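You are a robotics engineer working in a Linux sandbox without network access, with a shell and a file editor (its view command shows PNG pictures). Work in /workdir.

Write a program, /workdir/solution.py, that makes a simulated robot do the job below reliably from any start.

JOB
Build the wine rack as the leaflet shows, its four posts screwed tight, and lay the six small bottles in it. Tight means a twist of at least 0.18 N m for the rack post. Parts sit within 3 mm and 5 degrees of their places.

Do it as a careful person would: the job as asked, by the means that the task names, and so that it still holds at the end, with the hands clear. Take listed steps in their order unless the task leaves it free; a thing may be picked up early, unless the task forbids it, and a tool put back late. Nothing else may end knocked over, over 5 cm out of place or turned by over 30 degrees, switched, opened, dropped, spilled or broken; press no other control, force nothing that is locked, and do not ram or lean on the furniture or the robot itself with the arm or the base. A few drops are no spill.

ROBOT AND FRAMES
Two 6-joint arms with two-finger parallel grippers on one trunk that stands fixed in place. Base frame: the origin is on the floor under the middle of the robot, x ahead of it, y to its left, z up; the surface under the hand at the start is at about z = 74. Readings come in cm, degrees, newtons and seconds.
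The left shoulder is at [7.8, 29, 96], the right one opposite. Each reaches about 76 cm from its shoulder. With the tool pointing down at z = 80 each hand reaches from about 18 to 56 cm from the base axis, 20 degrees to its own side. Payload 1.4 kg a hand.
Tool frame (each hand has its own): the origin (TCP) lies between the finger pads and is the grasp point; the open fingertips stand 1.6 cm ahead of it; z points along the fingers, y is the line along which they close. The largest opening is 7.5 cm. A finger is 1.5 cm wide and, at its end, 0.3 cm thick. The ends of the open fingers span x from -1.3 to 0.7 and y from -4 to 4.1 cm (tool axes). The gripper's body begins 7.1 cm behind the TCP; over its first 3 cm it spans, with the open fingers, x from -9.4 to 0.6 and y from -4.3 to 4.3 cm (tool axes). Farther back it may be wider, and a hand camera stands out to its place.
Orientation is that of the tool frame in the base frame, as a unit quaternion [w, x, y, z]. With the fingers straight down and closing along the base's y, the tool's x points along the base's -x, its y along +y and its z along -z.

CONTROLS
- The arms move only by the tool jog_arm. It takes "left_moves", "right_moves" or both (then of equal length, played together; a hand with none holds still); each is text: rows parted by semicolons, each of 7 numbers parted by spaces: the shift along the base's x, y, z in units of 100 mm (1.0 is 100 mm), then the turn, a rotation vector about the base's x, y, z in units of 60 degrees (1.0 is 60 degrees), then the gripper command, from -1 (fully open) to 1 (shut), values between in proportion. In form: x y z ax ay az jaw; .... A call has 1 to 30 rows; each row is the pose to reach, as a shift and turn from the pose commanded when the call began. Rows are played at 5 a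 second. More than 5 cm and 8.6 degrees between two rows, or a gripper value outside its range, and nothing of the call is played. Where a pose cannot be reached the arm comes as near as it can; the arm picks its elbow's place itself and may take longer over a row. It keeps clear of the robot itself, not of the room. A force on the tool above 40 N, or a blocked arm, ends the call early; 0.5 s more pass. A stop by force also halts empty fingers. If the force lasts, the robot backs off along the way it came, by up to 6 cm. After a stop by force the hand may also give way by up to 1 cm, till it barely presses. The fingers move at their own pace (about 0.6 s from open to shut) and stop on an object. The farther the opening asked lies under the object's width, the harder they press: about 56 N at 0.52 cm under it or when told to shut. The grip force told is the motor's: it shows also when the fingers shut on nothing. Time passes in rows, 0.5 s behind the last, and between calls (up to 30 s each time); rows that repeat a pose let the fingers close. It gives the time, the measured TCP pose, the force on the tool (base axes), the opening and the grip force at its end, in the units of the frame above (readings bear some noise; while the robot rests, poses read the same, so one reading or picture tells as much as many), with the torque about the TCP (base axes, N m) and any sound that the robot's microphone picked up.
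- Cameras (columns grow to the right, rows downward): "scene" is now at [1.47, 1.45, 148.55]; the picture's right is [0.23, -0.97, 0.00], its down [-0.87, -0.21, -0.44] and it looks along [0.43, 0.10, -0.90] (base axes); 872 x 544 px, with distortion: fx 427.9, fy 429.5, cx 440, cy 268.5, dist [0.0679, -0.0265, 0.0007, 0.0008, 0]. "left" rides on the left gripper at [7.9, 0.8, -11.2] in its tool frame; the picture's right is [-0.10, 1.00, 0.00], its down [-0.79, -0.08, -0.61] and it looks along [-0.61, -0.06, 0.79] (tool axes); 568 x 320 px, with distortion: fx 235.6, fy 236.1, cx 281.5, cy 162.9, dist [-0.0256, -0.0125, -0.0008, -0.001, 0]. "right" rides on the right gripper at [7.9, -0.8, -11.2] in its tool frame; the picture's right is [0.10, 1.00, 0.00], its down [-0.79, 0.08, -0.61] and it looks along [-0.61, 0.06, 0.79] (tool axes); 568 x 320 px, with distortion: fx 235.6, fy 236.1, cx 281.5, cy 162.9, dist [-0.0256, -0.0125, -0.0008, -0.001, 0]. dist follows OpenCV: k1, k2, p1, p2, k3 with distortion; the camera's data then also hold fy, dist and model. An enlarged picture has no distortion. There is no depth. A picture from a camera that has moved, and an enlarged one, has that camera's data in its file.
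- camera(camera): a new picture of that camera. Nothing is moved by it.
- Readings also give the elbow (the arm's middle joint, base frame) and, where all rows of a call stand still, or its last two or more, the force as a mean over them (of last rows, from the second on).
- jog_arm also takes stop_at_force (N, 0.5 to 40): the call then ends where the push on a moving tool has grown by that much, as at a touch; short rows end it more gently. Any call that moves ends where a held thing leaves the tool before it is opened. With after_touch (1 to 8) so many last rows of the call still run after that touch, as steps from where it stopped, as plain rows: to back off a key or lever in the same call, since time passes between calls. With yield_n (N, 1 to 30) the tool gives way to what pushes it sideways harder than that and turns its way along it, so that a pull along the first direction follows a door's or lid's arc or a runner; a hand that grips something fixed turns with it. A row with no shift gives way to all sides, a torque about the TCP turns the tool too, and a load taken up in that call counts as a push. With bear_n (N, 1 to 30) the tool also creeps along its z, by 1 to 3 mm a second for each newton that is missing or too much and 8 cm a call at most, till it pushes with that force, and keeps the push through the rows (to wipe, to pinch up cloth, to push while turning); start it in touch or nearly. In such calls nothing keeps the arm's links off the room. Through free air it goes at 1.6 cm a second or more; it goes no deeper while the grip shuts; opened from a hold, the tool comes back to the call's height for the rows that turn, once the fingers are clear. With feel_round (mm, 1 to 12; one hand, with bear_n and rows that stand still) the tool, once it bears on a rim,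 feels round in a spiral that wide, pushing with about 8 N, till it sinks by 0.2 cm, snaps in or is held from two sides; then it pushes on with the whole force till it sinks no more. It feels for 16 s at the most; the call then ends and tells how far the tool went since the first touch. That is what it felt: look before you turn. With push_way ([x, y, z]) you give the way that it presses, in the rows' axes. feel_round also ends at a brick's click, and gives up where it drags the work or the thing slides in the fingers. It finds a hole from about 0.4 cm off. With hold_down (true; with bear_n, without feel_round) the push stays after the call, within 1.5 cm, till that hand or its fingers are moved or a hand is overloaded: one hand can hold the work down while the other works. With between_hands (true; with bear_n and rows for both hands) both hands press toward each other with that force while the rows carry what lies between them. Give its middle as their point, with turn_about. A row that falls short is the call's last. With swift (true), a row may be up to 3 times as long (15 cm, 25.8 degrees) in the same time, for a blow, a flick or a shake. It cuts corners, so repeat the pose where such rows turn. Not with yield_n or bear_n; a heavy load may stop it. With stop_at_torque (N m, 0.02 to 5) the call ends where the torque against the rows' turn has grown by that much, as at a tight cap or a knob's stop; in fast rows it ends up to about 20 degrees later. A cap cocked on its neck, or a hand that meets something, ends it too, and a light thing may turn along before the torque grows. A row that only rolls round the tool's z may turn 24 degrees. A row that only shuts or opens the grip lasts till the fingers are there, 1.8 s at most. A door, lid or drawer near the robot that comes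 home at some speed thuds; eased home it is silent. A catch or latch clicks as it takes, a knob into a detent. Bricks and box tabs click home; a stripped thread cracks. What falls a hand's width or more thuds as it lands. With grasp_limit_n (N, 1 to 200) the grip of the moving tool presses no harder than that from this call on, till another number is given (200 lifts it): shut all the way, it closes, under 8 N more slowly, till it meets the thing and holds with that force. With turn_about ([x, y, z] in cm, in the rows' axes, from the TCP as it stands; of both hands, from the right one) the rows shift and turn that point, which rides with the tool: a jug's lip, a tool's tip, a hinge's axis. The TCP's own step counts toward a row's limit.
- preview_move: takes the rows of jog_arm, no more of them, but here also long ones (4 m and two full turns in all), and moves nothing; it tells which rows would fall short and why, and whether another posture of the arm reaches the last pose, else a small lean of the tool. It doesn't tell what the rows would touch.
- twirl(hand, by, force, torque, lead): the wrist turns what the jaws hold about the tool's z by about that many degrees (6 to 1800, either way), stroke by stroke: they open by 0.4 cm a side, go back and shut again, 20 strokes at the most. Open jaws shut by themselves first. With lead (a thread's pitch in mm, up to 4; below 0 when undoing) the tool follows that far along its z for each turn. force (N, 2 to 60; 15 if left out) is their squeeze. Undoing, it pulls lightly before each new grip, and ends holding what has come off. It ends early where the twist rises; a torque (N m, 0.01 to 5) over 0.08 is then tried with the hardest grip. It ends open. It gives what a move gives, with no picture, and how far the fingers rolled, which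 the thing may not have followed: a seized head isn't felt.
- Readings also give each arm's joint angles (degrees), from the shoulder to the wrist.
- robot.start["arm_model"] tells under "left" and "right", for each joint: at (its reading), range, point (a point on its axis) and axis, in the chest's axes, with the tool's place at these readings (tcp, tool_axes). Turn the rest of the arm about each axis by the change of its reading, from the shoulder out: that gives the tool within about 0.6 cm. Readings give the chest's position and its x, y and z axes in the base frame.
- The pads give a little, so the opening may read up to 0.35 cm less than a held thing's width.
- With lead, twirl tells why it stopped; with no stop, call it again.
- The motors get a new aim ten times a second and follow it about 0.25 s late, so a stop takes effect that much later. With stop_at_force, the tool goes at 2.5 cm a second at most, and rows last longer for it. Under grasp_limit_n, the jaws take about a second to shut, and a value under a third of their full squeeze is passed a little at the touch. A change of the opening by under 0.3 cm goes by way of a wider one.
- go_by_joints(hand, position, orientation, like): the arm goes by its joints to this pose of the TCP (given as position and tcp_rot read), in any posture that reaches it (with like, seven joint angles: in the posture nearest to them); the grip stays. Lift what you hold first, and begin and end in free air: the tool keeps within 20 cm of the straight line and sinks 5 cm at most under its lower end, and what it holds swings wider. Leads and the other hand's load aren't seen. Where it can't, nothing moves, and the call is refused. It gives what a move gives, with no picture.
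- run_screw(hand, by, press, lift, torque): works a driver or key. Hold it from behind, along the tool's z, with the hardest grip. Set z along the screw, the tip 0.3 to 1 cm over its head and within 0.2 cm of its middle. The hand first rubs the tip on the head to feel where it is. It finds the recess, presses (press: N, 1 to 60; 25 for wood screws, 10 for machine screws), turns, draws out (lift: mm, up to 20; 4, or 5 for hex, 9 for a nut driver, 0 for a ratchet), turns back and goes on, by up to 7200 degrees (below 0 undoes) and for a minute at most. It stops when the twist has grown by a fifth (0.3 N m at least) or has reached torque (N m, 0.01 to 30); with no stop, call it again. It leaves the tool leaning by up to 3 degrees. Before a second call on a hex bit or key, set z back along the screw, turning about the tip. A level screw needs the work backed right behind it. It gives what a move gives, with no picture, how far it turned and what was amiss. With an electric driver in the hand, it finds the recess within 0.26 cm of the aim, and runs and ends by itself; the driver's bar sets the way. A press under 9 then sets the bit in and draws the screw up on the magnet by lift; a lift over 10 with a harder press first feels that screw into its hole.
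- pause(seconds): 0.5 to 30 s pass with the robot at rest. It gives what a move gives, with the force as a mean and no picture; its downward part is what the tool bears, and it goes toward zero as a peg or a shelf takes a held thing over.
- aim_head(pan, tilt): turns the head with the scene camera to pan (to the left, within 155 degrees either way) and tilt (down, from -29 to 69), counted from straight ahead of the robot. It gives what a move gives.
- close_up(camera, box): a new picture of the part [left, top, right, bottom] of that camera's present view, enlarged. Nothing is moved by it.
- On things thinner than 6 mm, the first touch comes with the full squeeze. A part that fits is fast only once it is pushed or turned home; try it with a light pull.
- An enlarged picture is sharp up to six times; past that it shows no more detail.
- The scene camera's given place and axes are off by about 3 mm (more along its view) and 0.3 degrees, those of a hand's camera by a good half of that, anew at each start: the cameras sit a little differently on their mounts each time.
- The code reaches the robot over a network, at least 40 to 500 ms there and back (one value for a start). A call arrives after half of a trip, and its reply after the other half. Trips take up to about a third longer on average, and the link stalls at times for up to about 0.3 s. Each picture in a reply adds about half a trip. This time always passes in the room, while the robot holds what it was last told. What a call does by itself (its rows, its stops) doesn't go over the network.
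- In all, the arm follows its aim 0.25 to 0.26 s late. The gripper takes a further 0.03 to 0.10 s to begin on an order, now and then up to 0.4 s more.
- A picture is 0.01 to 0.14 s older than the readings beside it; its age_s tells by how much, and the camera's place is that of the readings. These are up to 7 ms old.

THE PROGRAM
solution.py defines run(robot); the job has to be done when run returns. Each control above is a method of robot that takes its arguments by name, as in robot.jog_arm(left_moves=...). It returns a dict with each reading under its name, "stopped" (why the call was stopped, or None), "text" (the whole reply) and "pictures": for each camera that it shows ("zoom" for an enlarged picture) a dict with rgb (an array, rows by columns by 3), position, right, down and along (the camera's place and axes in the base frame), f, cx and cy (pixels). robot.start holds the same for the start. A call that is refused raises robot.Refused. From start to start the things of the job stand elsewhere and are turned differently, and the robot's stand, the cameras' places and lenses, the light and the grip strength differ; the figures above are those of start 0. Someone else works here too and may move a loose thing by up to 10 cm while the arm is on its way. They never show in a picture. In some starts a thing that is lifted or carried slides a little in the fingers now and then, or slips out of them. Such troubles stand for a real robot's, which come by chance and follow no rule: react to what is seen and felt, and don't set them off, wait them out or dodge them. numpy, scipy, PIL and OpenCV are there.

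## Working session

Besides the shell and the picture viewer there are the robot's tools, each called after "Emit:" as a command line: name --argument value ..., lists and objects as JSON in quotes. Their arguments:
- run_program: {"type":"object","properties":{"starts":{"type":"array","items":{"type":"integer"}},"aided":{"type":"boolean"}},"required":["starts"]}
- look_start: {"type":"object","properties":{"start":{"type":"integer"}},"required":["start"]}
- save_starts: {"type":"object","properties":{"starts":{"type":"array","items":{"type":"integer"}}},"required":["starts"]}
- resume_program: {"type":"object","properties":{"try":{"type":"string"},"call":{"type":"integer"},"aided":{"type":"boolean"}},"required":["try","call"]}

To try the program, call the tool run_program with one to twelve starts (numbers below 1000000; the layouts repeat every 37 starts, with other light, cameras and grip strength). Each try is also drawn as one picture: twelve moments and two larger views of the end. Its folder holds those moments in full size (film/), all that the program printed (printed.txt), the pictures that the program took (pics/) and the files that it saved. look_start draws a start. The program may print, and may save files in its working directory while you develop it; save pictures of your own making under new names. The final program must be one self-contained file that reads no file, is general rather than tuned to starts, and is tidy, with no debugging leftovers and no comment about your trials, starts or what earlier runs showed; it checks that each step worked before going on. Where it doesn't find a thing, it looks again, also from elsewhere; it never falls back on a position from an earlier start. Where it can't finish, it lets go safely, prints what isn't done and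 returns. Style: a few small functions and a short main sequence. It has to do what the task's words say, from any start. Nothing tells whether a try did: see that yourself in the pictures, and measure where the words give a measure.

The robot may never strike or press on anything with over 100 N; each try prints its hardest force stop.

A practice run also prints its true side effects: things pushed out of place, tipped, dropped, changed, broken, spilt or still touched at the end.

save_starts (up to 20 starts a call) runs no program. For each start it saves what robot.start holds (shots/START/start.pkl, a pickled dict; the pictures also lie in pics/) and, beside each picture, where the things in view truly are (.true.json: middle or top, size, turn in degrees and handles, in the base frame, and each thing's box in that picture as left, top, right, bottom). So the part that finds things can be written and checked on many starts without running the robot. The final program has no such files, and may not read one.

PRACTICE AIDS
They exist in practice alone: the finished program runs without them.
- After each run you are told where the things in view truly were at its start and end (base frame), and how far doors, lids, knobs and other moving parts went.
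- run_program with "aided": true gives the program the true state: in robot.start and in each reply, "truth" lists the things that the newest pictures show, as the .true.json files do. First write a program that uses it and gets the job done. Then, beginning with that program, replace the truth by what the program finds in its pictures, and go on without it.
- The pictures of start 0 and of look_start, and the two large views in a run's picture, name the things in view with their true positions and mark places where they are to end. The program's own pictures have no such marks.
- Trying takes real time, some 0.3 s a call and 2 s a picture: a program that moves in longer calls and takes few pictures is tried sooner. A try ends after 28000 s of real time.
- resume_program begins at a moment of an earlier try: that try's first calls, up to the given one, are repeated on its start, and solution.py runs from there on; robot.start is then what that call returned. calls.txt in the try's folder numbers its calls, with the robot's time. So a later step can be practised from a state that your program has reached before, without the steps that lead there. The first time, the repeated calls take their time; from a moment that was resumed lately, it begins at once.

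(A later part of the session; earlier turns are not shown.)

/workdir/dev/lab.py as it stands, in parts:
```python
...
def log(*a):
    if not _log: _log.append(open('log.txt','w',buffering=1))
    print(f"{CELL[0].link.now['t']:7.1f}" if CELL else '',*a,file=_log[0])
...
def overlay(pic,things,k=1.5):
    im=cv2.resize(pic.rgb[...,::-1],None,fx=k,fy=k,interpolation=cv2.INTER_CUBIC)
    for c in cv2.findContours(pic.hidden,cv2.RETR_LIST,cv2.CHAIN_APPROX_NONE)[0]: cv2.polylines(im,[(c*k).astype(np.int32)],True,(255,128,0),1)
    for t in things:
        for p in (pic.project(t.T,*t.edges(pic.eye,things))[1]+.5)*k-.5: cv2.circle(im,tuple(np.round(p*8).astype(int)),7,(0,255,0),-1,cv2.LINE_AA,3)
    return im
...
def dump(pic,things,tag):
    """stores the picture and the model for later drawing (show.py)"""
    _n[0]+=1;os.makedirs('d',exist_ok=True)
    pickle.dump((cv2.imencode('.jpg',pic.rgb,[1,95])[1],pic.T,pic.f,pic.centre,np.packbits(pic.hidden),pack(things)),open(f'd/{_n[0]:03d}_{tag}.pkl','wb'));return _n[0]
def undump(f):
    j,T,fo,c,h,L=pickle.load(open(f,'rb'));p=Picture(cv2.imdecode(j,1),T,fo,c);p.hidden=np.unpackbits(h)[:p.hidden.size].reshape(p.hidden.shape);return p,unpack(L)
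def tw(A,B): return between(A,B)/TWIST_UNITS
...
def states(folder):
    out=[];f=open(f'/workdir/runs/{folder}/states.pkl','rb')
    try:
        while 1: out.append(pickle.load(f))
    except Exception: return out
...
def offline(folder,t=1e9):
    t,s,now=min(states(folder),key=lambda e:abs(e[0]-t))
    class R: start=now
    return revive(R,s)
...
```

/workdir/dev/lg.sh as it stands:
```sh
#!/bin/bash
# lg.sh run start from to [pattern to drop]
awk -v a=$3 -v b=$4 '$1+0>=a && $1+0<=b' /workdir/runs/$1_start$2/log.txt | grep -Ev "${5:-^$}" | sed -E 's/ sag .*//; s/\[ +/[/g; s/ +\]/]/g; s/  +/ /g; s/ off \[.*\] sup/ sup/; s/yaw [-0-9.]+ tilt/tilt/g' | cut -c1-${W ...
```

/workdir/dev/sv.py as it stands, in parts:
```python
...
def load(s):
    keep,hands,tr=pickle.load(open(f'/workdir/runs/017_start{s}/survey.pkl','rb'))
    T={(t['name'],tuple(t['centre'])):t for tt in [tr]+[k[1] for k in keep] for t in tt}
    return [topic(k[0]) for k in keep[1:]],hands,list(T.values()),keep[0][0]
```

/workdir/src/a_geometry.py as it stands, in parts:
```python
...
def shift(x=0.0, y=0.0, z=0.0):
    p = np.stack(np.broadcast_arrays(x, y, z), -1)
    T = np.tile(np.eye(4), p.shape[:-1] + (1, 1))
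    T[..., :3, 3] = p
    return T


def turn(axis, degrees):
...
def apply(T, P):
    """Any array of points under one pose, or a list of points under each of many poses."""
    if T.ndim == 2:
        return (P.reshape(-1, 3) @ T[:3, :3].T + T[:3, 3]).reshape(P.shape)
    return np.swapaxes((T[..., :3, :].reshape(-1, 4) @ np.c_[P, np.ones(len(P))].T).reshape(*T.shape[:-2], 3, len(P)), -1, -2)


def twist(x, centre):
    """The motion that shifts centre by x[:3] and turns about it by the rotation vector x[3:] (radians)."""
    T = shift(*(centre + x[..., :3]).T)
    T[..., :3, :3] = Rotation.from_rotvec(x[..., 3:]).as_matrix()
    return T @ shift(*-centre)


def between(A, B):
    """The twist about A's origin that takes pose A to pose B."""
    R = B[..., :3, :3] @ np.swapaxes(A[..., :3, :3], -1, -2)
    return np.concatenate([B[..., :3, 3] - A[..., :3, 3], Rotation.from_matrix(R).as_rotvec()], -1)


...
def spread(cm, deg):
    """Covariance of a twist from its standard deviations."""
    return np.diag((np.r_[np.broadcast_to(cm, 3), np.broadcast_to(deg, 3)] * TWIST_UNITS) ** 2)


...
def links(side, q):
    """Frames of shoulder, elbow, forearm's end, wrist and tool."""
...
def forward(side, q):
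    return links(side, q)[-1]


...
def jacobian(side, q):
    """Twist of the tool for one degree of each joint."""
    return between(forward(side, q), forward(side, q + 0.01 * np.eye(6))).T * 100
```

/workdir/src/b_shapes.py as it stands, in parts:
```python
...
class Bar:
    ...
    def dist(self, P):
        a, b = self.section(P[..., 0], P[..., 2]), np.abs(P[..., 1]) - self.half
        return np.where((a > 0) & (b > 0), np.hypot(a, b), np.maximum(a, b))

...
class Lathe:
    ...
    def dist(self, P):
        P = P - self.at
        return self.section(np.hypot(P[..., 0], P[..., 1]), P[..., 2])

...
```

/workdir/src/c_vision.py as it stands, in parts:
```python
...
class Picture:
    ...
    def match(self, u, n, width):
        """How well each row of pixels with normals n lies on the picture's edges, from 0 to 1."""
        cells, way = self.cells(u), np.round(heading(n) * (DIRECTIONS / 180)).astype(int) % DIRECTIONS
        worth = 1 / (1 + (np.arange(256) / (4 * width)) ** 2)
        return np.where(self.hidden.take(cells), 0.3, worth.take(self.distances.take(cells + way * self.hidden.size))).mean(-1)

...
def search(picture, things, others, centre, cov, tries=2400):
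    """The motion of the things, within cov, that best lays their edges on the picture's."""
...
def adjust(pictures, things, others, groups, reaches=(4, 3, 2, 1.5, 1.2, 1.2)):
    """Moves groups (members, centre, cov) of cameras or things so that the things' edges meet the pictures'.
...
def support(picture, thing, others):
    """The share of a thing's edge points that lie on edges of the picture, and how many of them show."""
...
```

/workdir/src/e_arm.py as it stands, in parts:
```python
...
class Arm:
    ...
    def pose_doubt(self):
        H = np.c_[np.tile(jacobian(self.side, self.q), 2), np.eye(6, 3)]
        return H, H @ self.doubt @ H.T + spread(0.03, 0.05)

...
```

```bash
cd /workdir; dev/lg.sh 019 0 1247 1290 "xxxx" | cut -c1-200 | head -40; echo; dev/lg.sh 019 9 60 297 "move|look|track|shut" | cut -c1-200; echo;  dev/lg.sh 019 0 835 860 "xxxx" | cut -c1-200 | tail -12
```

```text
 1247.7 move l 8 [41.3 -4.41 87.22] err [1. -0.81 1.87 -2.69 -2.77 0.09] dq [-0.14 -1.5 -0.56 -1.81 -0.05 -0.02]
 1247.7 look l 256 ok moved [0.01 -0.04 0.06 -0.14 -0.04 -0.03] sup 0.76 925
 1247.7 track 257 base(41,2,76.2) 9 [-0.01 -0.01 0.02 0.01 0.02 0.02] 0.86 455
 1247.7 track 258 bottle(42,-5,79.6) 1 [0.1 0.18 -0.47 -0.09 1.36 0.09] 0.82 71
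 1247.7 FINISH bottle(42,-5,79.6) miss [-0.07 0.03 -0.13 -0.07 0.03 0.11] true-model [-0.09 -0.21 -0.07] tilt 90 | base true-model [-0.15 -0.18 -0.14] tilt 0
 1247.7 PICK call 530 r bottle rail(35,-24,76.2) g9 cost 2.2 -> [46.52 2.89 84.25] FINAL [] true-model [-0.28 -0.15 -0.] tilt 0
 1261.8 move l 1 [-13.54 55.43 106.67] err [-0.72 0.38 0.9 2.4 2.27 0.36] dq [-0.42 -0.92 -0.78 -1.57 0.43 -0.18]
 1268.2 move r 1 [35.86 -23.47 95.14] err [0.33 0.08 -0.16 0.23 -0.67 -0.03] dq [-0.04 0.18 0.46 -1.34 -0.05 0.01]
 1268.2 look r 259 ok moved [-0.03 -0.02 0.17 -0.05 -0.27 -0.03] sup 0.84 1346
 1268.2 track 260 bottle rail(35,-24,76.2) 1 [-0.03 0.02 0.02 -0.16 -0.36 -0.15] 0.93 128
 1271.1 move r 1 [35.4 -23.62 83.43] err [-0.04 -0.12 0.12 -0.22 -0.01 -0.2] dq [-0.08 -0.31 -0.07 0.43 0.25 -0.]
 1271.1 look r 261 ok moved [0.02 -0.12 0.25 0.02 -0.17 0.06] sup 0.84 1120
 1271.1 track 262 bottle rail(35,-24,76.2) 1 [0. -0.03 -0.01 -0.19 0.12 0.22] 0.90 162
 1273.8 move r 4 [36.74 -23.63 80.23] err [-0.31 -0.12 -0.36 -0.05 0.34 0.15] dq [-0.16 0.25 0.75 -0.69 -0.19 -0.26]
 1273.8 look r 263 ok moved [-0.11 0.1 0.04 -0.15 0.02 0.13] sup 0.84 931
 1273.8 track 264 bottle rail(35,-24,76.2) 1 [-0.02 -0.02 0.02 -0.36 0.03 0.] 0.92 156
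 1276.2 move r 1 [37.25 -23.51 80.33] err [0.04 -0.01 0.02 0.11 -0.32 -0.05] dq [-0.07 -0.14 0.23 -0.43 -0.03 -0.]
 1278.0 move r 4 [38.98 -23.42 77.38] err [0.01 0.11 0.1 -0.08 0.06 0.22] dq [0.22 -0.15 -0.21 0.43 0.05 -0.03]
 1279.6 shut 1.93
 1281.8 move r 6 [38.74 -23.54 81.97] err [-0.32 -0.13 -0.41 -0.25 1.07 -0.1] dq [-0.1 0.67 0.05 0.38 -0. -0.]
 1281.8 look r 265 ok moved [-0.06 -0.02 -0.19 0.06 0.22 0.05] sup 0.86 883
 1281.8 track 266 bottle rail(35,-24,80.3) 1 [0.11 -0.29 -0.37 -0.89 -2.94 -0.2] 0.99 72
 1281.8 picked 1.93 grip [0.22 -0.29 0.42 0.91 -2.93 -0.23]
 1287.5 move r 5 [45.58 6.8 91.79] err [-0.39 0.06 -0.17 -0.3 0.55 0.43] dq [0.28 -0.01 0.34 0.33 -0.17 -0.12]
 1287.5 look r 267 FAILED moved [0. 0. 0. 0. 0. 0.] sup 0.27 536
 1287.5 track 268 base(41,2,76.2) 10 [0. 0. 0. 0. 0. 0.] 0.48 311
 1287.5 TROUBLE call 546 the base is not where it was
 1287.5 RECOVER call 546
 1287.5 TROUBLE call 546 out of the right arm's reach
 1287.5 RECOVER call 546
 1287.5 TROUBLE call 546 out of the right arm's reach
 1287.5 RECOVER call 546
 1287.5 TROUBLE call 546 out of the right arm's reach
 1287.5 RECOVER call 546
 1287.5 TROUBLE call 546 out of the right arm's reach
 1287.5 RECOVER call 546
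 1287.5 TROUBLE call 546 out of the right arm's reach
 1287.5 RECOVER call 546
 1287.5 TROUBLE call 546 out of the right arm's reach
 1287.5 RECOVER call 546

 67.5 DRAG call 28 [37.64 3.38 76.1] -12.2 true-model [0.26 -0.28 -0.] tilt 0
 67.5 BLOCKED r stud(50,-5,76.1) g1 cost 10.4 -> [39.36 -12.76 74.02] ['post(36,-13,79.0)', 'post(36,-13,79.0)']
 67.5 PICK call 28 r post(36,-13,79.0) g0 cost 1.3 -> [50.55 -36.27 74.8] [] true-model [-12.36 -1.42 -0.05] tilt 0
 87.7 picked 2.45 grip [0.08 0.11 -0.13 0.6 1.13 0.12]
 102.6 DRAG call 48 [37.64 3.38 76.1] -12.2 true-model [0.26 -0.28 -0.] tilt 0
 137.8 DRAG call 67 [33.9 -0.23 76.06] -32.6 true-model [0.3 -0.27 0.04] tilt 0
 182.7 DRAG call 86 [36.96 2.66 75.98] -49.7 true-model [0.14 -0.16 0.12] tilt 0
 210.9 DRAG call 101 [39.75 4.42 76.14] -64.1 true-model [0.25 -0.22 -0.04] tilt 0
 254.4 DRAG call 118 [37.18 2.34 76.17] -76.8 true-model [0.32 -0.24 -0.07] tilt 0
 296.9 PICK call 137 r bottle rail(40,-23,76.2) g0 cost 1.3 -> [43.52 3.65 75.62] FINAL [] true-model [0.22 -0.25 -0.] tilt 0

 839.2 move l 16 [34.75 15.17 82.56] err [0.16 -0.25 0.11 0.08 0.49 2.23] dq [0.21 0.86 -1.56 1.81 0.02 2.52]
 840.4 move l 1 [34.72 15.44 82.52] err [0.12 0.02 0.07 0.11 0.53 2.43] dq [-0.19 0.66 -1.16 1.61 0.02 2.32]
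 841.6 move l 1 [34.5 15.33 82.51] err [-0.09 -0.09 0.06 0.01 0.45 1.45] dq [0.11 0.26 -0.56 1.11 -0.08 1.62]
 844.6 shut 2.48
 852.0 >> 349 jog_arm ['stopped in row 23 (left hand): the torque grew by the amount asked; the commanded pose is now the measured one']
 852.0 stroke stopped in row 23 (left hand): the torque grew by the amount asked; the commanded pose is now the measured one J6 76.0 -65.0 z 82.43 [-0.09, -0.21, -0.09] [-0.2, 0.5, -0.1]
 857.9 move l 7 [34.47 17.13 89.58] err [0.06 -0.2 0.37 -0.21 -0.61 1.14] dq [0.3 -0.64 -0.08 -0.27 0.18 1.47]
 857.9 look l 154 ok moved [0.28 -0.11 -0.04 0.01 -0.22 -0.04] sup 0.87 938
 857.9 track 155 base(41,2,76.2) 5 [-0. 0.09 0. -0. 0.1 -0.] 0.85 597
 857.9 track 156 post(35,15,82.3) 1 [-0.04 -0.04 0.12 -0.58 0.05 -0.] 0.97 89
 857.9 FINISH post(35,16,82.2) miss [-0. 0. 0. -0. 0. 0.] true-model [-0.31 -0.21 0.29] tilt 0 | base true-model [-0.2 -0.14 -0.09] tilt 0
 857.9 PICK call 354 l post(50,45,79.8) g0 cost 0.7 -> [45.6 16.31 77.21] FINAL [] true-model [-0.2 -0.13 -0.05] tilt 0
```

```bash
cd /workdir; cat dev/show.py; W=850 python3 dev/show.py 019:0 267 256
```

```text
"""show.py run n n ... : overlays of dumped pictures into t.png"""
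import sys,os;os.chdir('/workdir/dev')
from lab import *
ims=[];run=None
for a in sys.argv[1:]:
    if not a.isdigit(): run=glob.glob('/workdir/runs/'+a.replace(':','_start'))[0];continue
    p,th=undump(glob.glob(f'{run}/d/{int(a):03d}_*')[0]);w=int(os.environ.get('W',780));im=overlay(p,th if not os.environ.get('RAW') else [],w/p.size[0])
    cv2.putText(im,f'{run[14:]} {a}',(6,18),0,.55,(0,255,255),2);ims.append(im)
n=max(1,1600//w);h=max(i.shape[0] for i in ims);ims=[cv2.copyMakeBorder(i,0,h-i.shape[0],0,w-i.shape[1],0) for i in ims]
n=min(n,len(ims));ims+=[0*ims[0]]*(-len(ims)%n)
cv2.imwrite('t.png',np.vstack([np.hstack(ims[i:i+n]) for i in range(0,len(ims),n)]))
```

View /workdir/dev/t.png

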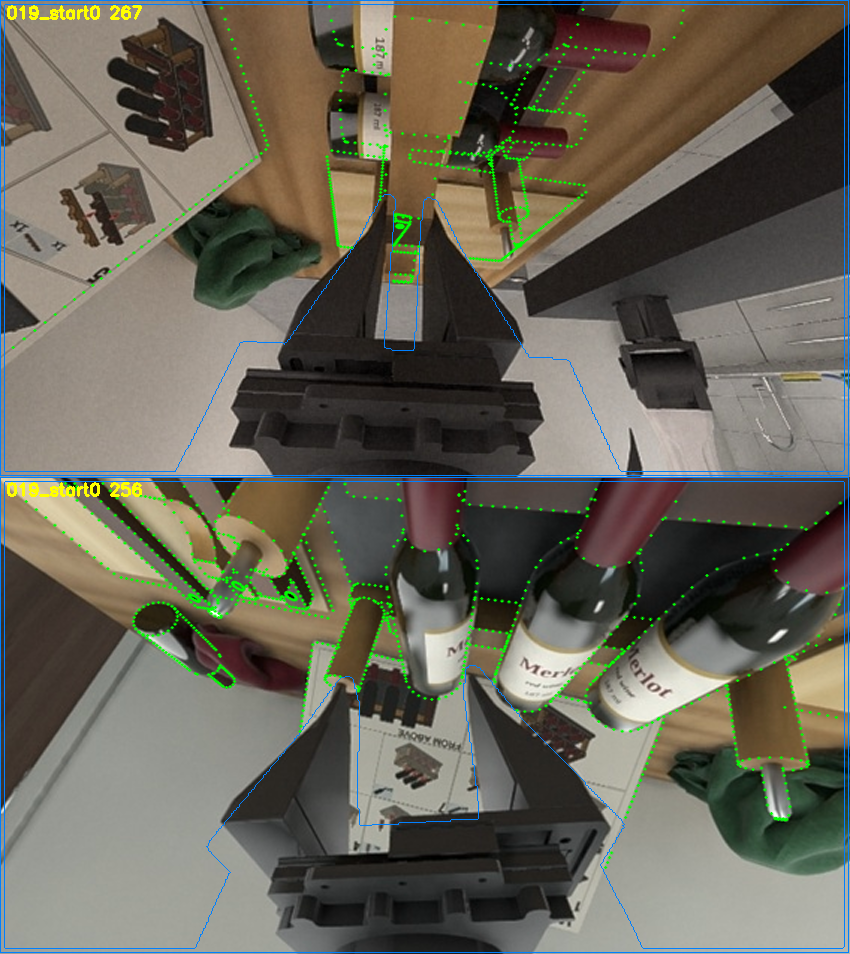

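```bash
cd /workdir; cat > dev/t11.py <<'EOF'
import sys;sys.path.insert(0,'/workdir/dev')
from lab import *
c=offline('019_start0',1287.4);arm=c.arms[1]
for t,s,now in states('019_start0'):
    if 1281<t<1288: print(t,now['right_joint angles'],now['right_position'],now['right_contact_force'])
p,th=undump(glob.glob('/workdir/runs/019_start0/d/267_*')[0]);T0=p.T
held=min(th,key=lambda t:norm(t.middle-[45.6,3,92]));L=[t for t in th if t is not held and t.dist(arm.T[:3,3],40)<40]
print(np.sqrt(np.diag(arm.pose_doubt()[1]))/TWIST_UNITS, arm.errors)
cov=arm.pose_doubt()[1]
for name,cv in (('9',cov*9),('30',cov*30),('iso',spread(1,2)),('iso',spread(1,2)),('iso',spread(1.5,2))):
    p.T=T0;p.T=inv(search(p,L,th,arm.T[:3,3],cv))@T0
    adjust([p],L,th,[([p],arm.T[:3,3],spread(1,2))])
    f,n=np.array([support(p,t,th) for t in L]).T
    print(name,tw(arm.T,p.T@inv(T0)@arm.T),f@n/n.sum(),n.sum())
cv2.imwrite('dev/t.png',overlay(p,th,1.5))
EOF
python3 dev/t11.py; grep -h " look" runs/019_start*/log.txt | sed -E 's/\[ +/[/g; s/ +\]/]/g' | awk '{d=sqrt(substr($7,2)^2+$8^2+$9^2); if(d>0.7 && $1>70) print $1,$3,$5,$7,$8,$9,$10,$11,$12}'
```

```text
1281.8 [12.6, 5.5, 0.0, 139.9, 1.0, 95.3, 11.0] [38.43, -23.48, 83.12] [0.2, 0.5, -5.6]
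1281.8 [12.6, 5.5, 0.0, 139.9, 1.0, 95.3, 11.0] [38.43, -23.48, 83.12] [0.2, 0.5, -5.6]
1287.5 [40.3, 53.9, 0.0, 38.9, 66.3, 66.3, -50.7] [44.93, 7.7, 92.97] [-11.0, -8.6, -4.7]
1287.5 [40.3, 53.9, 0.0, 38.9, 66.3, 66.3, -50.7] [44.93, 7.7, 92.97] [-11.0, -8.6, -4.7]
[0.3  0.28 0.37 0.5  0.56 0.5 ] [ 0.52 -0.14  0.12  5.46  1.49  0.01 -0.   -0.01  0.    0.01 -0.   -0.01  2.44  0.58 -0.67]
9 [-0.63 -0.48 -0.57 -3.45  0.44 -0.45] 0.6041666666666666 528.0
30 [-0.63 -0.48 -0.57 -3.44  0.44 -0.45] 0.6041666666666666 528.0
iso [-1.06 -0.94 -0.56 -1.07 -1.1  -1.3 ] 0.6205607476635514 535.0
iso [-1.06 -0.94 -0.56 -1.06 -1.1  -1.29] 0.6242990654205608 535.0
iso [-1.06 -0.94 -0.56 -1.07 -1.1  -1.3 ] 0.6205607476635514 535.0
296.0 r ok [-0. -0.85 -0.22 -0.61 -0.36 -0.12]
1148.3 l ok [0.87 -0.37 -0.04 0.26 -0.4 0.12]
```

```bash
cd /workdir; cat > dev/t12.py <<'EOF'
import sys,re;sys.path.insert(0,'/workdir/dev')
from lab import *
def collect(folder):
    S=states(folder);st=pickle.load(open(f"/workdir/shots/{folder.split('start')[1]}/start.pkl",'rb'));mount={}
    for n in SIDE:
        sh=st['pictures'][n];T=shift(*sh['position']);T[:3,:3]=Rotation.from_matrix(np.c_[sh['right'],sh['down'],sh['along']]).as_matrix()
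        mount[n]=inv(T)@forward(SIDE[n],np.delete(st[n+'_joint angles'],2))
    ts=np.array([s[0] for s in S]);out=[]
    for line in open(f'/workdir/runs/{folder}/log.txt'):
        m=re.match(r'\s*([\d.]+)\s+look (.) (\d+) ok.*sup ([\d.]+) (\d+)',line)
        if not m: continue
        t,s,now=S[np.abs(ts-float(m[1])).argmin()];n={'l':'left','r':'right'}[m[2]];a=s['arms'][n=='right']
        T=pickle.load(open(glob.glob(f'/workdir/runs/{folder}/d/{int(m[3]):03d}_*')[0],'rb'))[1]@mount[n]
        out.append(dict(t=t,side=SIDE[n],q=np.delete(now[n+'_joint angles'],2),T=T,way=a['way'],lead=a['aim']-np.delete(now[n+'_joint angles'],2),held=None if a['held'] is None else s['things'][a['held']][0],n=int(m[5]),errors=a['errors'],F=now[n+'_contact_force']))
    return out
if __name__=='__main__':
    D={f:collect(f) for f in sys.argv[1:]};pickle.dump(D,open('/workdir/dev/looks.pkl','wb'))
    for f,L in D.items():
        for side in (1,-1):
            M=[d for d in L if d['side']==side];print(f,side,len(M),M[-1]['errors'][:6],M[-1]['errors'][12:])
EOF
python3 dev/t12.py 019_start0 019_start5 019_start9 019_start12
cat > dev/t13.py <<'EOF'
import sys;sys.path.insert(0,'/workdir/dev')
from lab import *
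D=pickle.load(open('/workdir/dev/looks.pkl','rb'))
def gravity(side,q,load):
    """torque on each joint, N m"""
    def height(q):
        sh,el,kn,wr,to=links(side,q)
        return 1.5*apply(sh,np.array([0,0,15.]))[2]+1.0*apply(el,np.array([12,0,4.]))[2]+.5*wr[2,3]+.8*apply(to,np.array([-3.5,0,-10.]))[2]+load*to[2,3]
    return -np.array([(height(q+.01*e)-height(q))/np.radians(.01) for e in np.eye(6)])*.0981
def columns(d,terms):
    J=jacobian(d['side'],d['q']);T=forward(d['side'],d['q']);R=T[:3,:3];g=gravity(d['side'],d['q'],{None:0,'bottle':.35}.get(d['held'],.05));C=[];s=[]
    def add(c,sd): C.append(c);s.extend([sd]*c.shape[1] if np.isscalar(sd) else sd)
    add(J,3);add(np.eye(6,3),.5)
    if 'tilt' in terms: add(np.array([np.r_[np.cross(e,T[:3,3]-[40,0,80]),e] for e in np.eye(3)]).T*np.radians(1),.5)
    if 'mount' in terms: add(np.kron(np.eye(2),R)*TWIST_UNITS,.25)
    if 'grav' in terms: add((J*(g-[0,4,3,0,0,0]))[:,1:],[.3,.3,1,1,1])
    if 'sign' in terms: add((J*np.tanh(g/.1))[:,3:],1)
    if 'way' in terms: add(J*d['way'],.5)
    if 'lead' in terms: add(J*d['lead'],.5)
    if 'gain' in terms: add(J*(d['q']-[0,30,70,60,90,0])/50,1)
    if 'sin' in terms: add(np.c_[J*np.sin(np.radians(d['q'])),J*np.cos(np.radians(d['q']))],1)
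    return np.hstack(C),np.array(s)
W=1/(np.array([.15,.15,.15,.3,.3,.3])*TWIST_UNITS)
for terms in ([],['mount'],['tilt'],['grav'],['sign'],['way'],['lead'],['gain'],['sin'],['grav','sign'],['grav','way'],['grav','sign','way','mount','tilt']):
    res=[];xs=[]
    for f,L in D.items():
        for side in (1,-1):
            M=[d for d in L if d['side']==side];keep_=[d for k,d in enumerate(M) if k==0 or np.abs(d['q']-M[k-1]['q']).max()>5]
            A=[columns(d,terms) for d in keep_];s=A[0][1];H=np.vstack([W[:,None]*a for a,_ in A]);off=np.zeros(6)
            for it in range(2):
                y=np.concatenate([W*(between(forward(side,d['q']+off),d['T'])+jacobian(side,d['q'])@off) for d in keep_])
                x=np.linalg.solve(H.T@H+np.diag(1/s**2),H.T@y);off=x[:6]
            res.append((y-H@x).reshape(-1,6)/W/TWIST_UNITS);xs.append(x)
    r=np.vstack(res);print(terms,len(r),r.std(0),np.abs(r).max(0))
    if len(terms)==1 and terms[0] in sys.argv or terms==sys.argv[1:]: print(np.array(xs))
EOF
python3 dev/t13.py
```

```text
019_start0 1 70 [ 0.17 -0.6   1.4  -4.07  2.73 -0.2 ] [-0.88 -0.56  0.26]
019_start0 -1 33 [ 0.52 -0.17  0.14  5.47  1.51  0.01] [ 2.44  0.58 -0.66]
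019_start5 1 37 [ 0.01  0.17  0.44 -2.75  1.19 -4.82] [-0.69 -0.48  0.39]
019_start5 -1 77 [-0.15 -0.06  0.27 -2.39  1.03  0.09] [-0.56  0.21  0.12]
019_start9 1 32 [ 0.32 -0.26  0.08  0.62  0.77  2.1 ] [ 0.02  0.74 -0.09]
019_start9 -1 26 [-0.02  0.12 -0.36  3.59 -0.26  0.72] [ 0.89 -0.17 -0.24]
019_start12 1 92 [-0.38 -0.27 -0.3   3.27  0.34 -0.25] [ 1.11  0.24 -0.58]
019_start12 -1 95 [ 0.04  0.64 -0.38 -4.73  0.07 -0.35] [-1.74  0.53  0.59]
[] 303 [0.18 0.17 0.15 0.36 0.34 0.22] [0.92 0.62 0.6  1.16 1.42 0.77]
[[ 0.12 -0.27  1.18 -4.14  2.77 -0.27 -0.97 -0.57  0.43]
 [ 0.52 -0.31  0.12  5.75  1.48 -0.    2.52  0.35 -0.69]
 [ 0.22  0.23  0.33 -2.59  1.28 -4.62 -0.56 -0.4   0.31]
 [ 0.06 -0.31  0.28 -2.16  1.06  0.31 -0.43  0.12  0.01]
 [-0.   -0.48  0.19  0.68  0.81  1.67  0.05  0.42 -0.16]
 [-0.22 -0.   -0.05  3.43 -0.23  0.53  1.03  0.02 -0.21]
 [-0.36 -0.12 -0.04  2.97  0.33 -0.19  1.24  0.3  -0.37]
 [ 0.39 -0.14 -0.01 -4.31  0.2  -0.06 -1.34  0.24  0.19]]
['mount'] 303 [0.14 0.13 0.14 0.34 0.31 0.22] [0.93 0.57 0.55 1.19 1.35 0.9 ]
['tilt'] 303 [0.17 0.16 0.14 0.25 0.32 0.21] [0.89 0.6  0.56 0.97 1.34 0.75]
['grav'] 303 [0.16 0.15 0.13 0.33 0.28 0.22] [0.96 0.6  0.55 1.04 1.51 0.79]
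['sign'] 303 [0.17 0.16 0.15 0.32 0.32 0.22] [1.01 0.62 0.59 1.16 1.21 0.9 ]
['way'] 303 [0.17 0.14 0.14 0.32 0.32 0.19] [0.84 0.73 0.53 1.16 1.46 0.53]
['lead'] 303 [0.17 0.14 0.14 0.31 0.32 0.19] [0.92 0.61 0.52 1.33 1.42 0.66]
['gain'] 303 [0.15 0.14 0.13 0.33 0.29 0.23] [0.76 0.55 0.58 1.02 1.52 0.71]
['sin'] 303 [0.15 0.14 0.13 0.31 0.28 0.22] [0.72 0.59 0.58 1.09 1.62 0.66]
['grav', 'sign'] 303 [0.16 0.14 0.13 0.31 0.29 0.22] [0.97 0.58 0.55 1.17 1.47 0.86]
['grav', 'way'] 303 [0.15 0.13 0.11 0.29 0.26 0.18] [0.88 0.69 0.49 1.1  1.56 0.56]
['grav', 'sign', 'way', 'mount', 'tilt'] 303 [0.12 0.09 0.09 0.16 0.21 0.16] [0.86 0.51 0.46 0.53 1.36 0.68]
```

```bash
cd /workdir; python3 - <<'EOF'
import re
s=open('dev/t13.py').read()
s=s.replace("    return np.hstack(C),np.array(s)","""    if 'big' in terms: add(np.kron(np.eye(2),R)*TWIST_UNITS,[1,1,1,3,3,3])
    if 'axes' in terms: add(J[:,3:]*np.array([0,0,0,1,1,1])[:,None],3)
    if 'radial' in terms: add(np.eye(6,3)@turn('z',-d['side']*d['q'][0])[:3,:2],2)
    if 'world' in terms: add(np.eye(6)[:,3:]*np.radians(1),3)
    return np.hstack(C),np.array(s)""")
s=re.sub(r"for terms in \(\[\].*","for terms in [a.split(',') for a in sys.argv[1:]]:",s)
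s=s.replace("if len(terms)==1 and terms[0] in sys.argv or terms==sys.argv[1:]:","if 'v' in terms:")
open('dev/t13.py','w').write(s)
EOF
python3 dev/t13.py big,v axes,v radial,v world,v
```

```text
['big', 'v'] 303 [0.14 0.13 0.14 0.34 0.31 0.22] [0.93 0.57 0.54 1.2  1.35 0.91]
[[ 0.29 -0.37  0.86 -3.82  2.6  -0.11 -0.98 -0.53  0.14  0.01  0.22 -0.12 -0.28  0.11 -0.04]
 [ 0.11 -0.22  0.41  5.25  1.62 -0.08  2.47  0.51 -0.52  0.03  0.36  0.   -0.3   0.18 -0.33]
 [ 0.32  0.44 -0.27 -2.15  1.35 -2.37 -0.57 -0.45 -0.09 -0.03  0.35 -0.3   0.03 -0.02  2.13]
 [ 0.11 -0.08  0.31 -2.43  1.16  0.18 -0.4   0.2  -0.19  0.16  0.03 -0.38 -0.1  -0.13  0.16]
 [ 0.18 -0.12 -0.3   0.9   0.64  0.9  -0.01  0.39 -0.19  0.22  0.08 -0.05 -0.26 -0.01 -0.95]
 [ 0.08  0.32 -0.35  3.4  -0.13  0.4   1.14  0.07 -0.78  0.25 -0.04 -0.72 -0.02 -0.07  0.43]
 [-0.39 -0.07 -0.06  2.97  0.39 -0.1   1.34  0.23 -0.5   0.12 -0.02 -0.21  0.11 -0.07  0.11]
 [ 0.37 -0.05  0.   -4.33  0.1  -0.03 -1.32  0.21  0.16 -0.   -0.   -0.11  0.19 -0.16 -0.03]]
['axes', 'v'] 303 [0.14 0.13 0.13 0.37 0.34 0.22] [0.73 0.56 0.52 1.01 1.36 0.79]
[[ 0.27  0.24  0.12 -2.84  2.73 -3.03 -0.95 -0.59  0.34 -0.96 -0.09  2.96]
 [ 0.21  0.28 -0.14  6.15  1.74  3.97  2.58  0.53 -0.45 -0.68 -0.62 -4.28]
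 [ 0.41  0.65 -0.49 -1.19  1.81 -5.95 -0.35 -0.58  0.26 -1.09 -0.6   1.52]
 [ 0.23  0.21 -0.34 -1.08  1.64  0.42 -0.27  0.22  0.04 -1.06 -0.6   0.04]
 [ 0.2   0.59 -0.82  2.16  1.19 -0.36  0.1   0.27 -0.04 -1.63 -0.33  2.25]
 [-0.14  0.57 -0.66  4.79  0.01 -0.25  1.29  0.18 -0.09 -1.4  -0.17  0.87]
 [-0.45  0.42 -0.7   4.04  0.25 -0.15  1.35  0.18 -0.25 -1.02  0.09 -0.11]
 [ 0.4   0.51 -0.55 -3.53  0.31  0.2  -1.24  0.25  0.39 -0.94 -0.11 -0.26]]
['radial', 'v'] 303 [0.16 0.14 0.13 0.36 0.34 0.22] [0.67 0.51 0.59 1.02 1.37 0.77]
[[ 0.11  0.5   0.07 -3.85  2.75 -0.27 -0.89 -0.57  0.46 -0.46 -0.01]
 [ 0.19  0.42 -0.67  5.77  1.51 -0.3   2.63  0.16 -0.59 -0.44  0.45]
 [ 0.2   0.84 -0.58 -2.35  1.27 -4.63 -0.34 -0.51  0.31 -0.55 -0.02]
 [ 0.35  0.32 -0.44 -2.14  1.06  0.6  -0.24  0.32  0.1  -0.53 -0.35]
 [ 0.26 -0.09 -0.2   0.64  0.82  1.93  0.14  0.22 -0.1  -0.36  0.29]
 [-0.06  0.62 -0.66  3.36 -0.21  0.68  1.3   0.2  -0.05 -0.59 -0.19]
 [-0.5   0.65 -1.05  3.17  0.31 -0.3   1.36  0.28 -0.27 -0.46 -0.15]
 [ 0.35  0.87 -1.17 -4.22  0.19 -0.11 -1.13  0.17  0.36 -0.64  0.12]]
['world', 'v'] 303 [0.16 0.15 0.14 0.25 0.31 0.22] [0.76 0.59 0.63 0.89 1.28 0.78]
[[ 0.21  0.09  0.68 -3.48  2.87 -0.7  -0.93 -0.57  0.46 -0.29 -0.62  0.49]
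 [ 0.43  0.26 -0.34  6.54  1.05  0.35  2.64  0.34 -0.56 -0.47 -1.26  0.3 ]
 [ 0.23  0.66 -0.25 -1.63  1.22 -4.65 -0.43 -0.45  0.34 -0.33 -0.88  0.03]
 [ 0.04 -0.02 -0.09 -1.54  1.23  0.49 -0.35  0.19  0.02  0.34 -0.57  0.22]
 [ 0.1  -0.05 -0.28  1.36  0.89  1.26  0.11  0.4  -0.14 -0.42 -0.53  0.51]
 [-0.33  0.39 -0.46  4.36 -0.43  0.63  1.24  0.11 -0.12  0.15 -1.04  0.2 ]
 [-0.49 -0.1  -0.03  3.15 -0.07  0.09  1.31  0.28 -0.36  0.4  -0.47 -0.27]
 [ 0.41  0.45 -0.47 -3.65  0.17  0.04 -1.25  0.22  0.4   0.08 -0.91  0.06]]
```

View /workdir/dev/t.png

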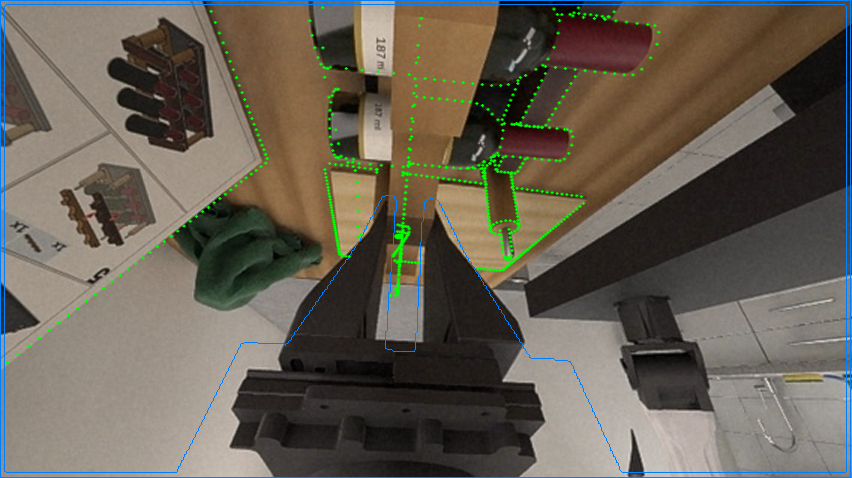

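```bash
cd /workdir; cat > dev/t14.py <<'EOF'
import sys;sys.argv=sys.argv[:1];exec(open('/workdir/dev/t13.py').read())
c=offline('019_start0',1287.4);arm=c.arms[1]
Tt=twist(np.array([-1.06,-0.94,-0.56,-1.07,-1.1,-1.3])*TWIST_UNITS,arm.T[:3,3])@arm.T
extra=dict(D['019_start0'][-1],side=-1,q=arm.reading,T=Tt,way=arm.way,held='rail',t=1287)
for terms in ([],['grav'],['grav','way','sign','mount','tilt']):
  for f,L in D.items():
    for side in (1,-1):
        M=[d for d in L if d['side']==side];K=[d for k,d in enumerate(M) if k==0 or np.abs(d['q']-M[k-1]['q']).max()>5]
        if f=='019_start0' and side<0: K.append(extra)
        A=[columns(d,terms) for d in K];s=A[0][1];s[6:9]=3;s[:3]=.7;H=np.vstack([W[:,None]*a for a,_ in A]);off=np.zeros(6)
        for it in range(2):
            y=np.concatenate([W*(between(forward(side,d['q']+off),d['T'])+jacobian(side,d['q'])@off) for d in K])
            x=np.linalg.solve(H.T@H+np.diag(1/s**2),H.T@y);off=x[:6]
        r=(y-H@x).reshape(-1,6)/W/TWIST_UNITS
        q0=np.delete(states(f)[0][2][('left' if side>0 else 'right')+'_joint angles'],2)
        if not terms: print(f,side,x[:9],'tcp err at start',x[6:9]+(forward(side,q0+off)-forward(side,q0))[:3,3])
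        if f=='019_start0' and side<0:
            print(terms,x[9:])
            for d,e in list(zip(K,r))[::1 if not terms else 100]: print('   ',d['t'],d['q'].round(),e)
            print('   last',r[-1])
EOF
python3 dev/t14.py
```

```text
019_start0 1 [ 0.11 -0.24  1.14 -4.12  2.77 -0.27 -0.98 -0.57  0.43] tcp err at start [ 0.46 -0.49 -0.18]
019_start0 -1 [ 0.59 -0.3  -0.07  5.94  1.54  0.09  2.48  0.31 -0.78] tcp err at start [ 0.44 -1.09 -0.2 ]
[] []
    60.4 [30.  8. 83. 82. 89. 45.] [ 0.43  0.4   0.01 -0.46 -0.67 -0.23]
    65.7 [-25.  16.  72.  77.  98. -64.] [-0.06  0.28  0.1   0.66 -0.08  0.12]
    70.3 [   5.   36.   46.   78.   80. -106.] [-0.39 -0.15 -0.25 -0.22  0.49 -0.21]
    276.0 [ 7. 40. 47. 70. 87. -7.] [-0.14  0.12 -0.01 -0.03 -0.3  -0.05]
    279.0 [ 7. 43. 75. 45. 87. -6.] [-0.03  0.22 -0.   -0.05 -0.54  0.12]
    281.6 [ 6. 43. 76. 40. 87. -6.] [-0.06  0.23  0.23  0.08 -0.45  0.12]
    289.6 [ 7. 48. 71. 43. 87. -6.] [-0.15  0.08 -0.15  0.26 -0.13 -0.07]
    296.0 [ 31.  16. 109.  50.  74. -92.] [-0.1  -0.32 -0.05 -0.56 -0.51 -0.06]
    306.7 [ 33.  22. 113.  39.  73. -91.] [-0.17 -0.47  0.12 -0.77 -0.31 -0.19]
    323.5 [  33.   23.  112.   43.   74. -106.] [-0.04 -0.29  0.12 -0.34 -0.47  0.21]
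    537.6 [  30.   17.  103.   57.   73. -103.] [-0.2  -0.04 -0.03 -0.33 -0.44  0.08]
    548.4 [-28. -17. 115.  68. 100.  62.] [ 0.3  -0.    0.15  0.65 -0.27 -0.17]
    551.3 [-27. -12. 140.  40. 102.  62.] [ 0.32  0.06  0.3   0.42 -1.15 -0.01]
    553.8 [-29.  -7. 144.  31. 102.  60.] [ 0.33  0.28  0.25  0.51 -1.    0.2 ]
    573.7 [ 26.  36.  78.  59.  74. -84.] [-0.08 -0.26  0.02 -0.46 -0.11 -0.09]
    576.3 [ 26.  38.  81.  54.  73. -84.] [-0.14 -0.38  0.   -0.54  0.12 -0.11]
    582.7 [ 26.  40.  83.  49.  73. -82.] [-0.09 -0.4  -0.1  -0.41 -0.05 -0.1 ]
    599.8 [ 26.  40.  84.  45.  74. -76.] [-0.19 -0.11 -0.01 -0.3   0.18  0.31]
    742.6 [ 25.  30.  85.  44.  84. -13.] [-0.2   0.18 -0.15 -0.6  -0.12  0.13]
    1079.2 [-51.  29. 117.  76.  41.  34.] [ 0.27  0.06  0.12  0.27 -1.18 -0.54]
    1081.8 [-51.  42. 118.  61.  42.  34.] [ 0.33  0.16  0.1   0.29 -1.   -0.48]
    1084.6 [-46.  41. 123.  53.  39.  40.] [ 0.3   0.16 -0.03  0.26 -0.69 -0.55]
    1092.2 [-39.  31. 130.  48.  35.  49.] [ 0.34  0.08 -0.01  0.15 -0.77 -0.38]
    1101.6 [ 46.  38.  89.  28. 109.  39.] [ 0.07  0.18 -0.27 -0.82 -0.37  0.22]
    1115.4 [ 50.  31.  92.  30. 109.  42.] [ 0.29 -0.18 -0.5  -1.16 -0.32 -0.2 ]
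    1268.2 [ 14. -16. 126.  35.  96.  13.] [ 0.04  0.21  0.05 -0.08 -0.37 -0.09]
    1271.1 [ 14.  -6. 146.   5.  96.  13.] [ 0.12  0.12  0.24  0.02 -0.49  0.02]
    1273.8 [ 14.   4. 147.  -6.  96.  12.] [ 0.03  0.23  0.31 -0.13 -0.43  0.17]
    1281.8 [ 13.   6. 140.   1.  95.  11.] [-0.16  0.19  0.07 -0.12  0.1   0.23]
    1287 [ 40.  54.  39.  66.  66. -51.] [-0.97 -0.62 -0.64 -0.95 -1.21 -1.29]
   last [-0.97 -0.62 -0.64 -0.95 -1.21 -1.29]
019_start5 1 [ 0.2   0.26  0.3  -2.58  1.28 -4.63 -0.58 -0.41  0.32] tcp err at start [ 0.29  0.42 -0.06]
019_start5 -1 [ 0.06 -0.29  0.25 -2.16  1.06  0.31 -0.44  0.12  0.01] tcp err at start [ 0.36 -0.09 -0.11]
019_start9 1 [ 0.02 -0.45  0.11  0.72  0.81  1.69  0.04  0.44 -0.18] tcp err at start [-0.37  0.31  0.06]
019_start9 -1 [-0.19 -0.08 -0.    3.46 -0.23  0.56  1.07  0.   -0.23] tcp err at start [-0.15  0.82  0.08]
019_start12 1 [-0.36 -0.13 -0.03  2.98  0.33 -0.18  1.25  0.3  -0.38] tcp err at start [ 0.    0.1  -0.03]
019_start12 -1 [ 0.39 -0.12 -0.02 -4.32  0.2  -0.06 -1.35  0.24  0.19] tcp err at start [0.45 0.54 0.01]
['grav'] [ 0.09  0.05  0.22 -0.87  0.17]
    60.4 [30.  8. 83. 82. 89. 45.] [ 0.49  0.46 -0.06 -0.54 -0.43 -0.22]
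   last [-0.89 -0.6  -0.42 -0.71 -1.58 -1.31]
['grav', 'way', 'sign', 'mount', 'tilt'] [-0.   -1.37  0.15 -0.03  0.31  0.12 -0.14 -0.17 -0.02  0.07 -0.09  0.71  0.08 -0.02 -0.05  0.09 -0.18 -0.14 -0.11  0.02  0.05 -0.09  0.04]
    60.4 [30.  8. 83. 82. 89. 45.] [ 0.29  0.12 -0.07 -0.03  0.13  0.06]
   last [-0.83 -0.41 -0.26 -0.04 -1.   -1.12]
```

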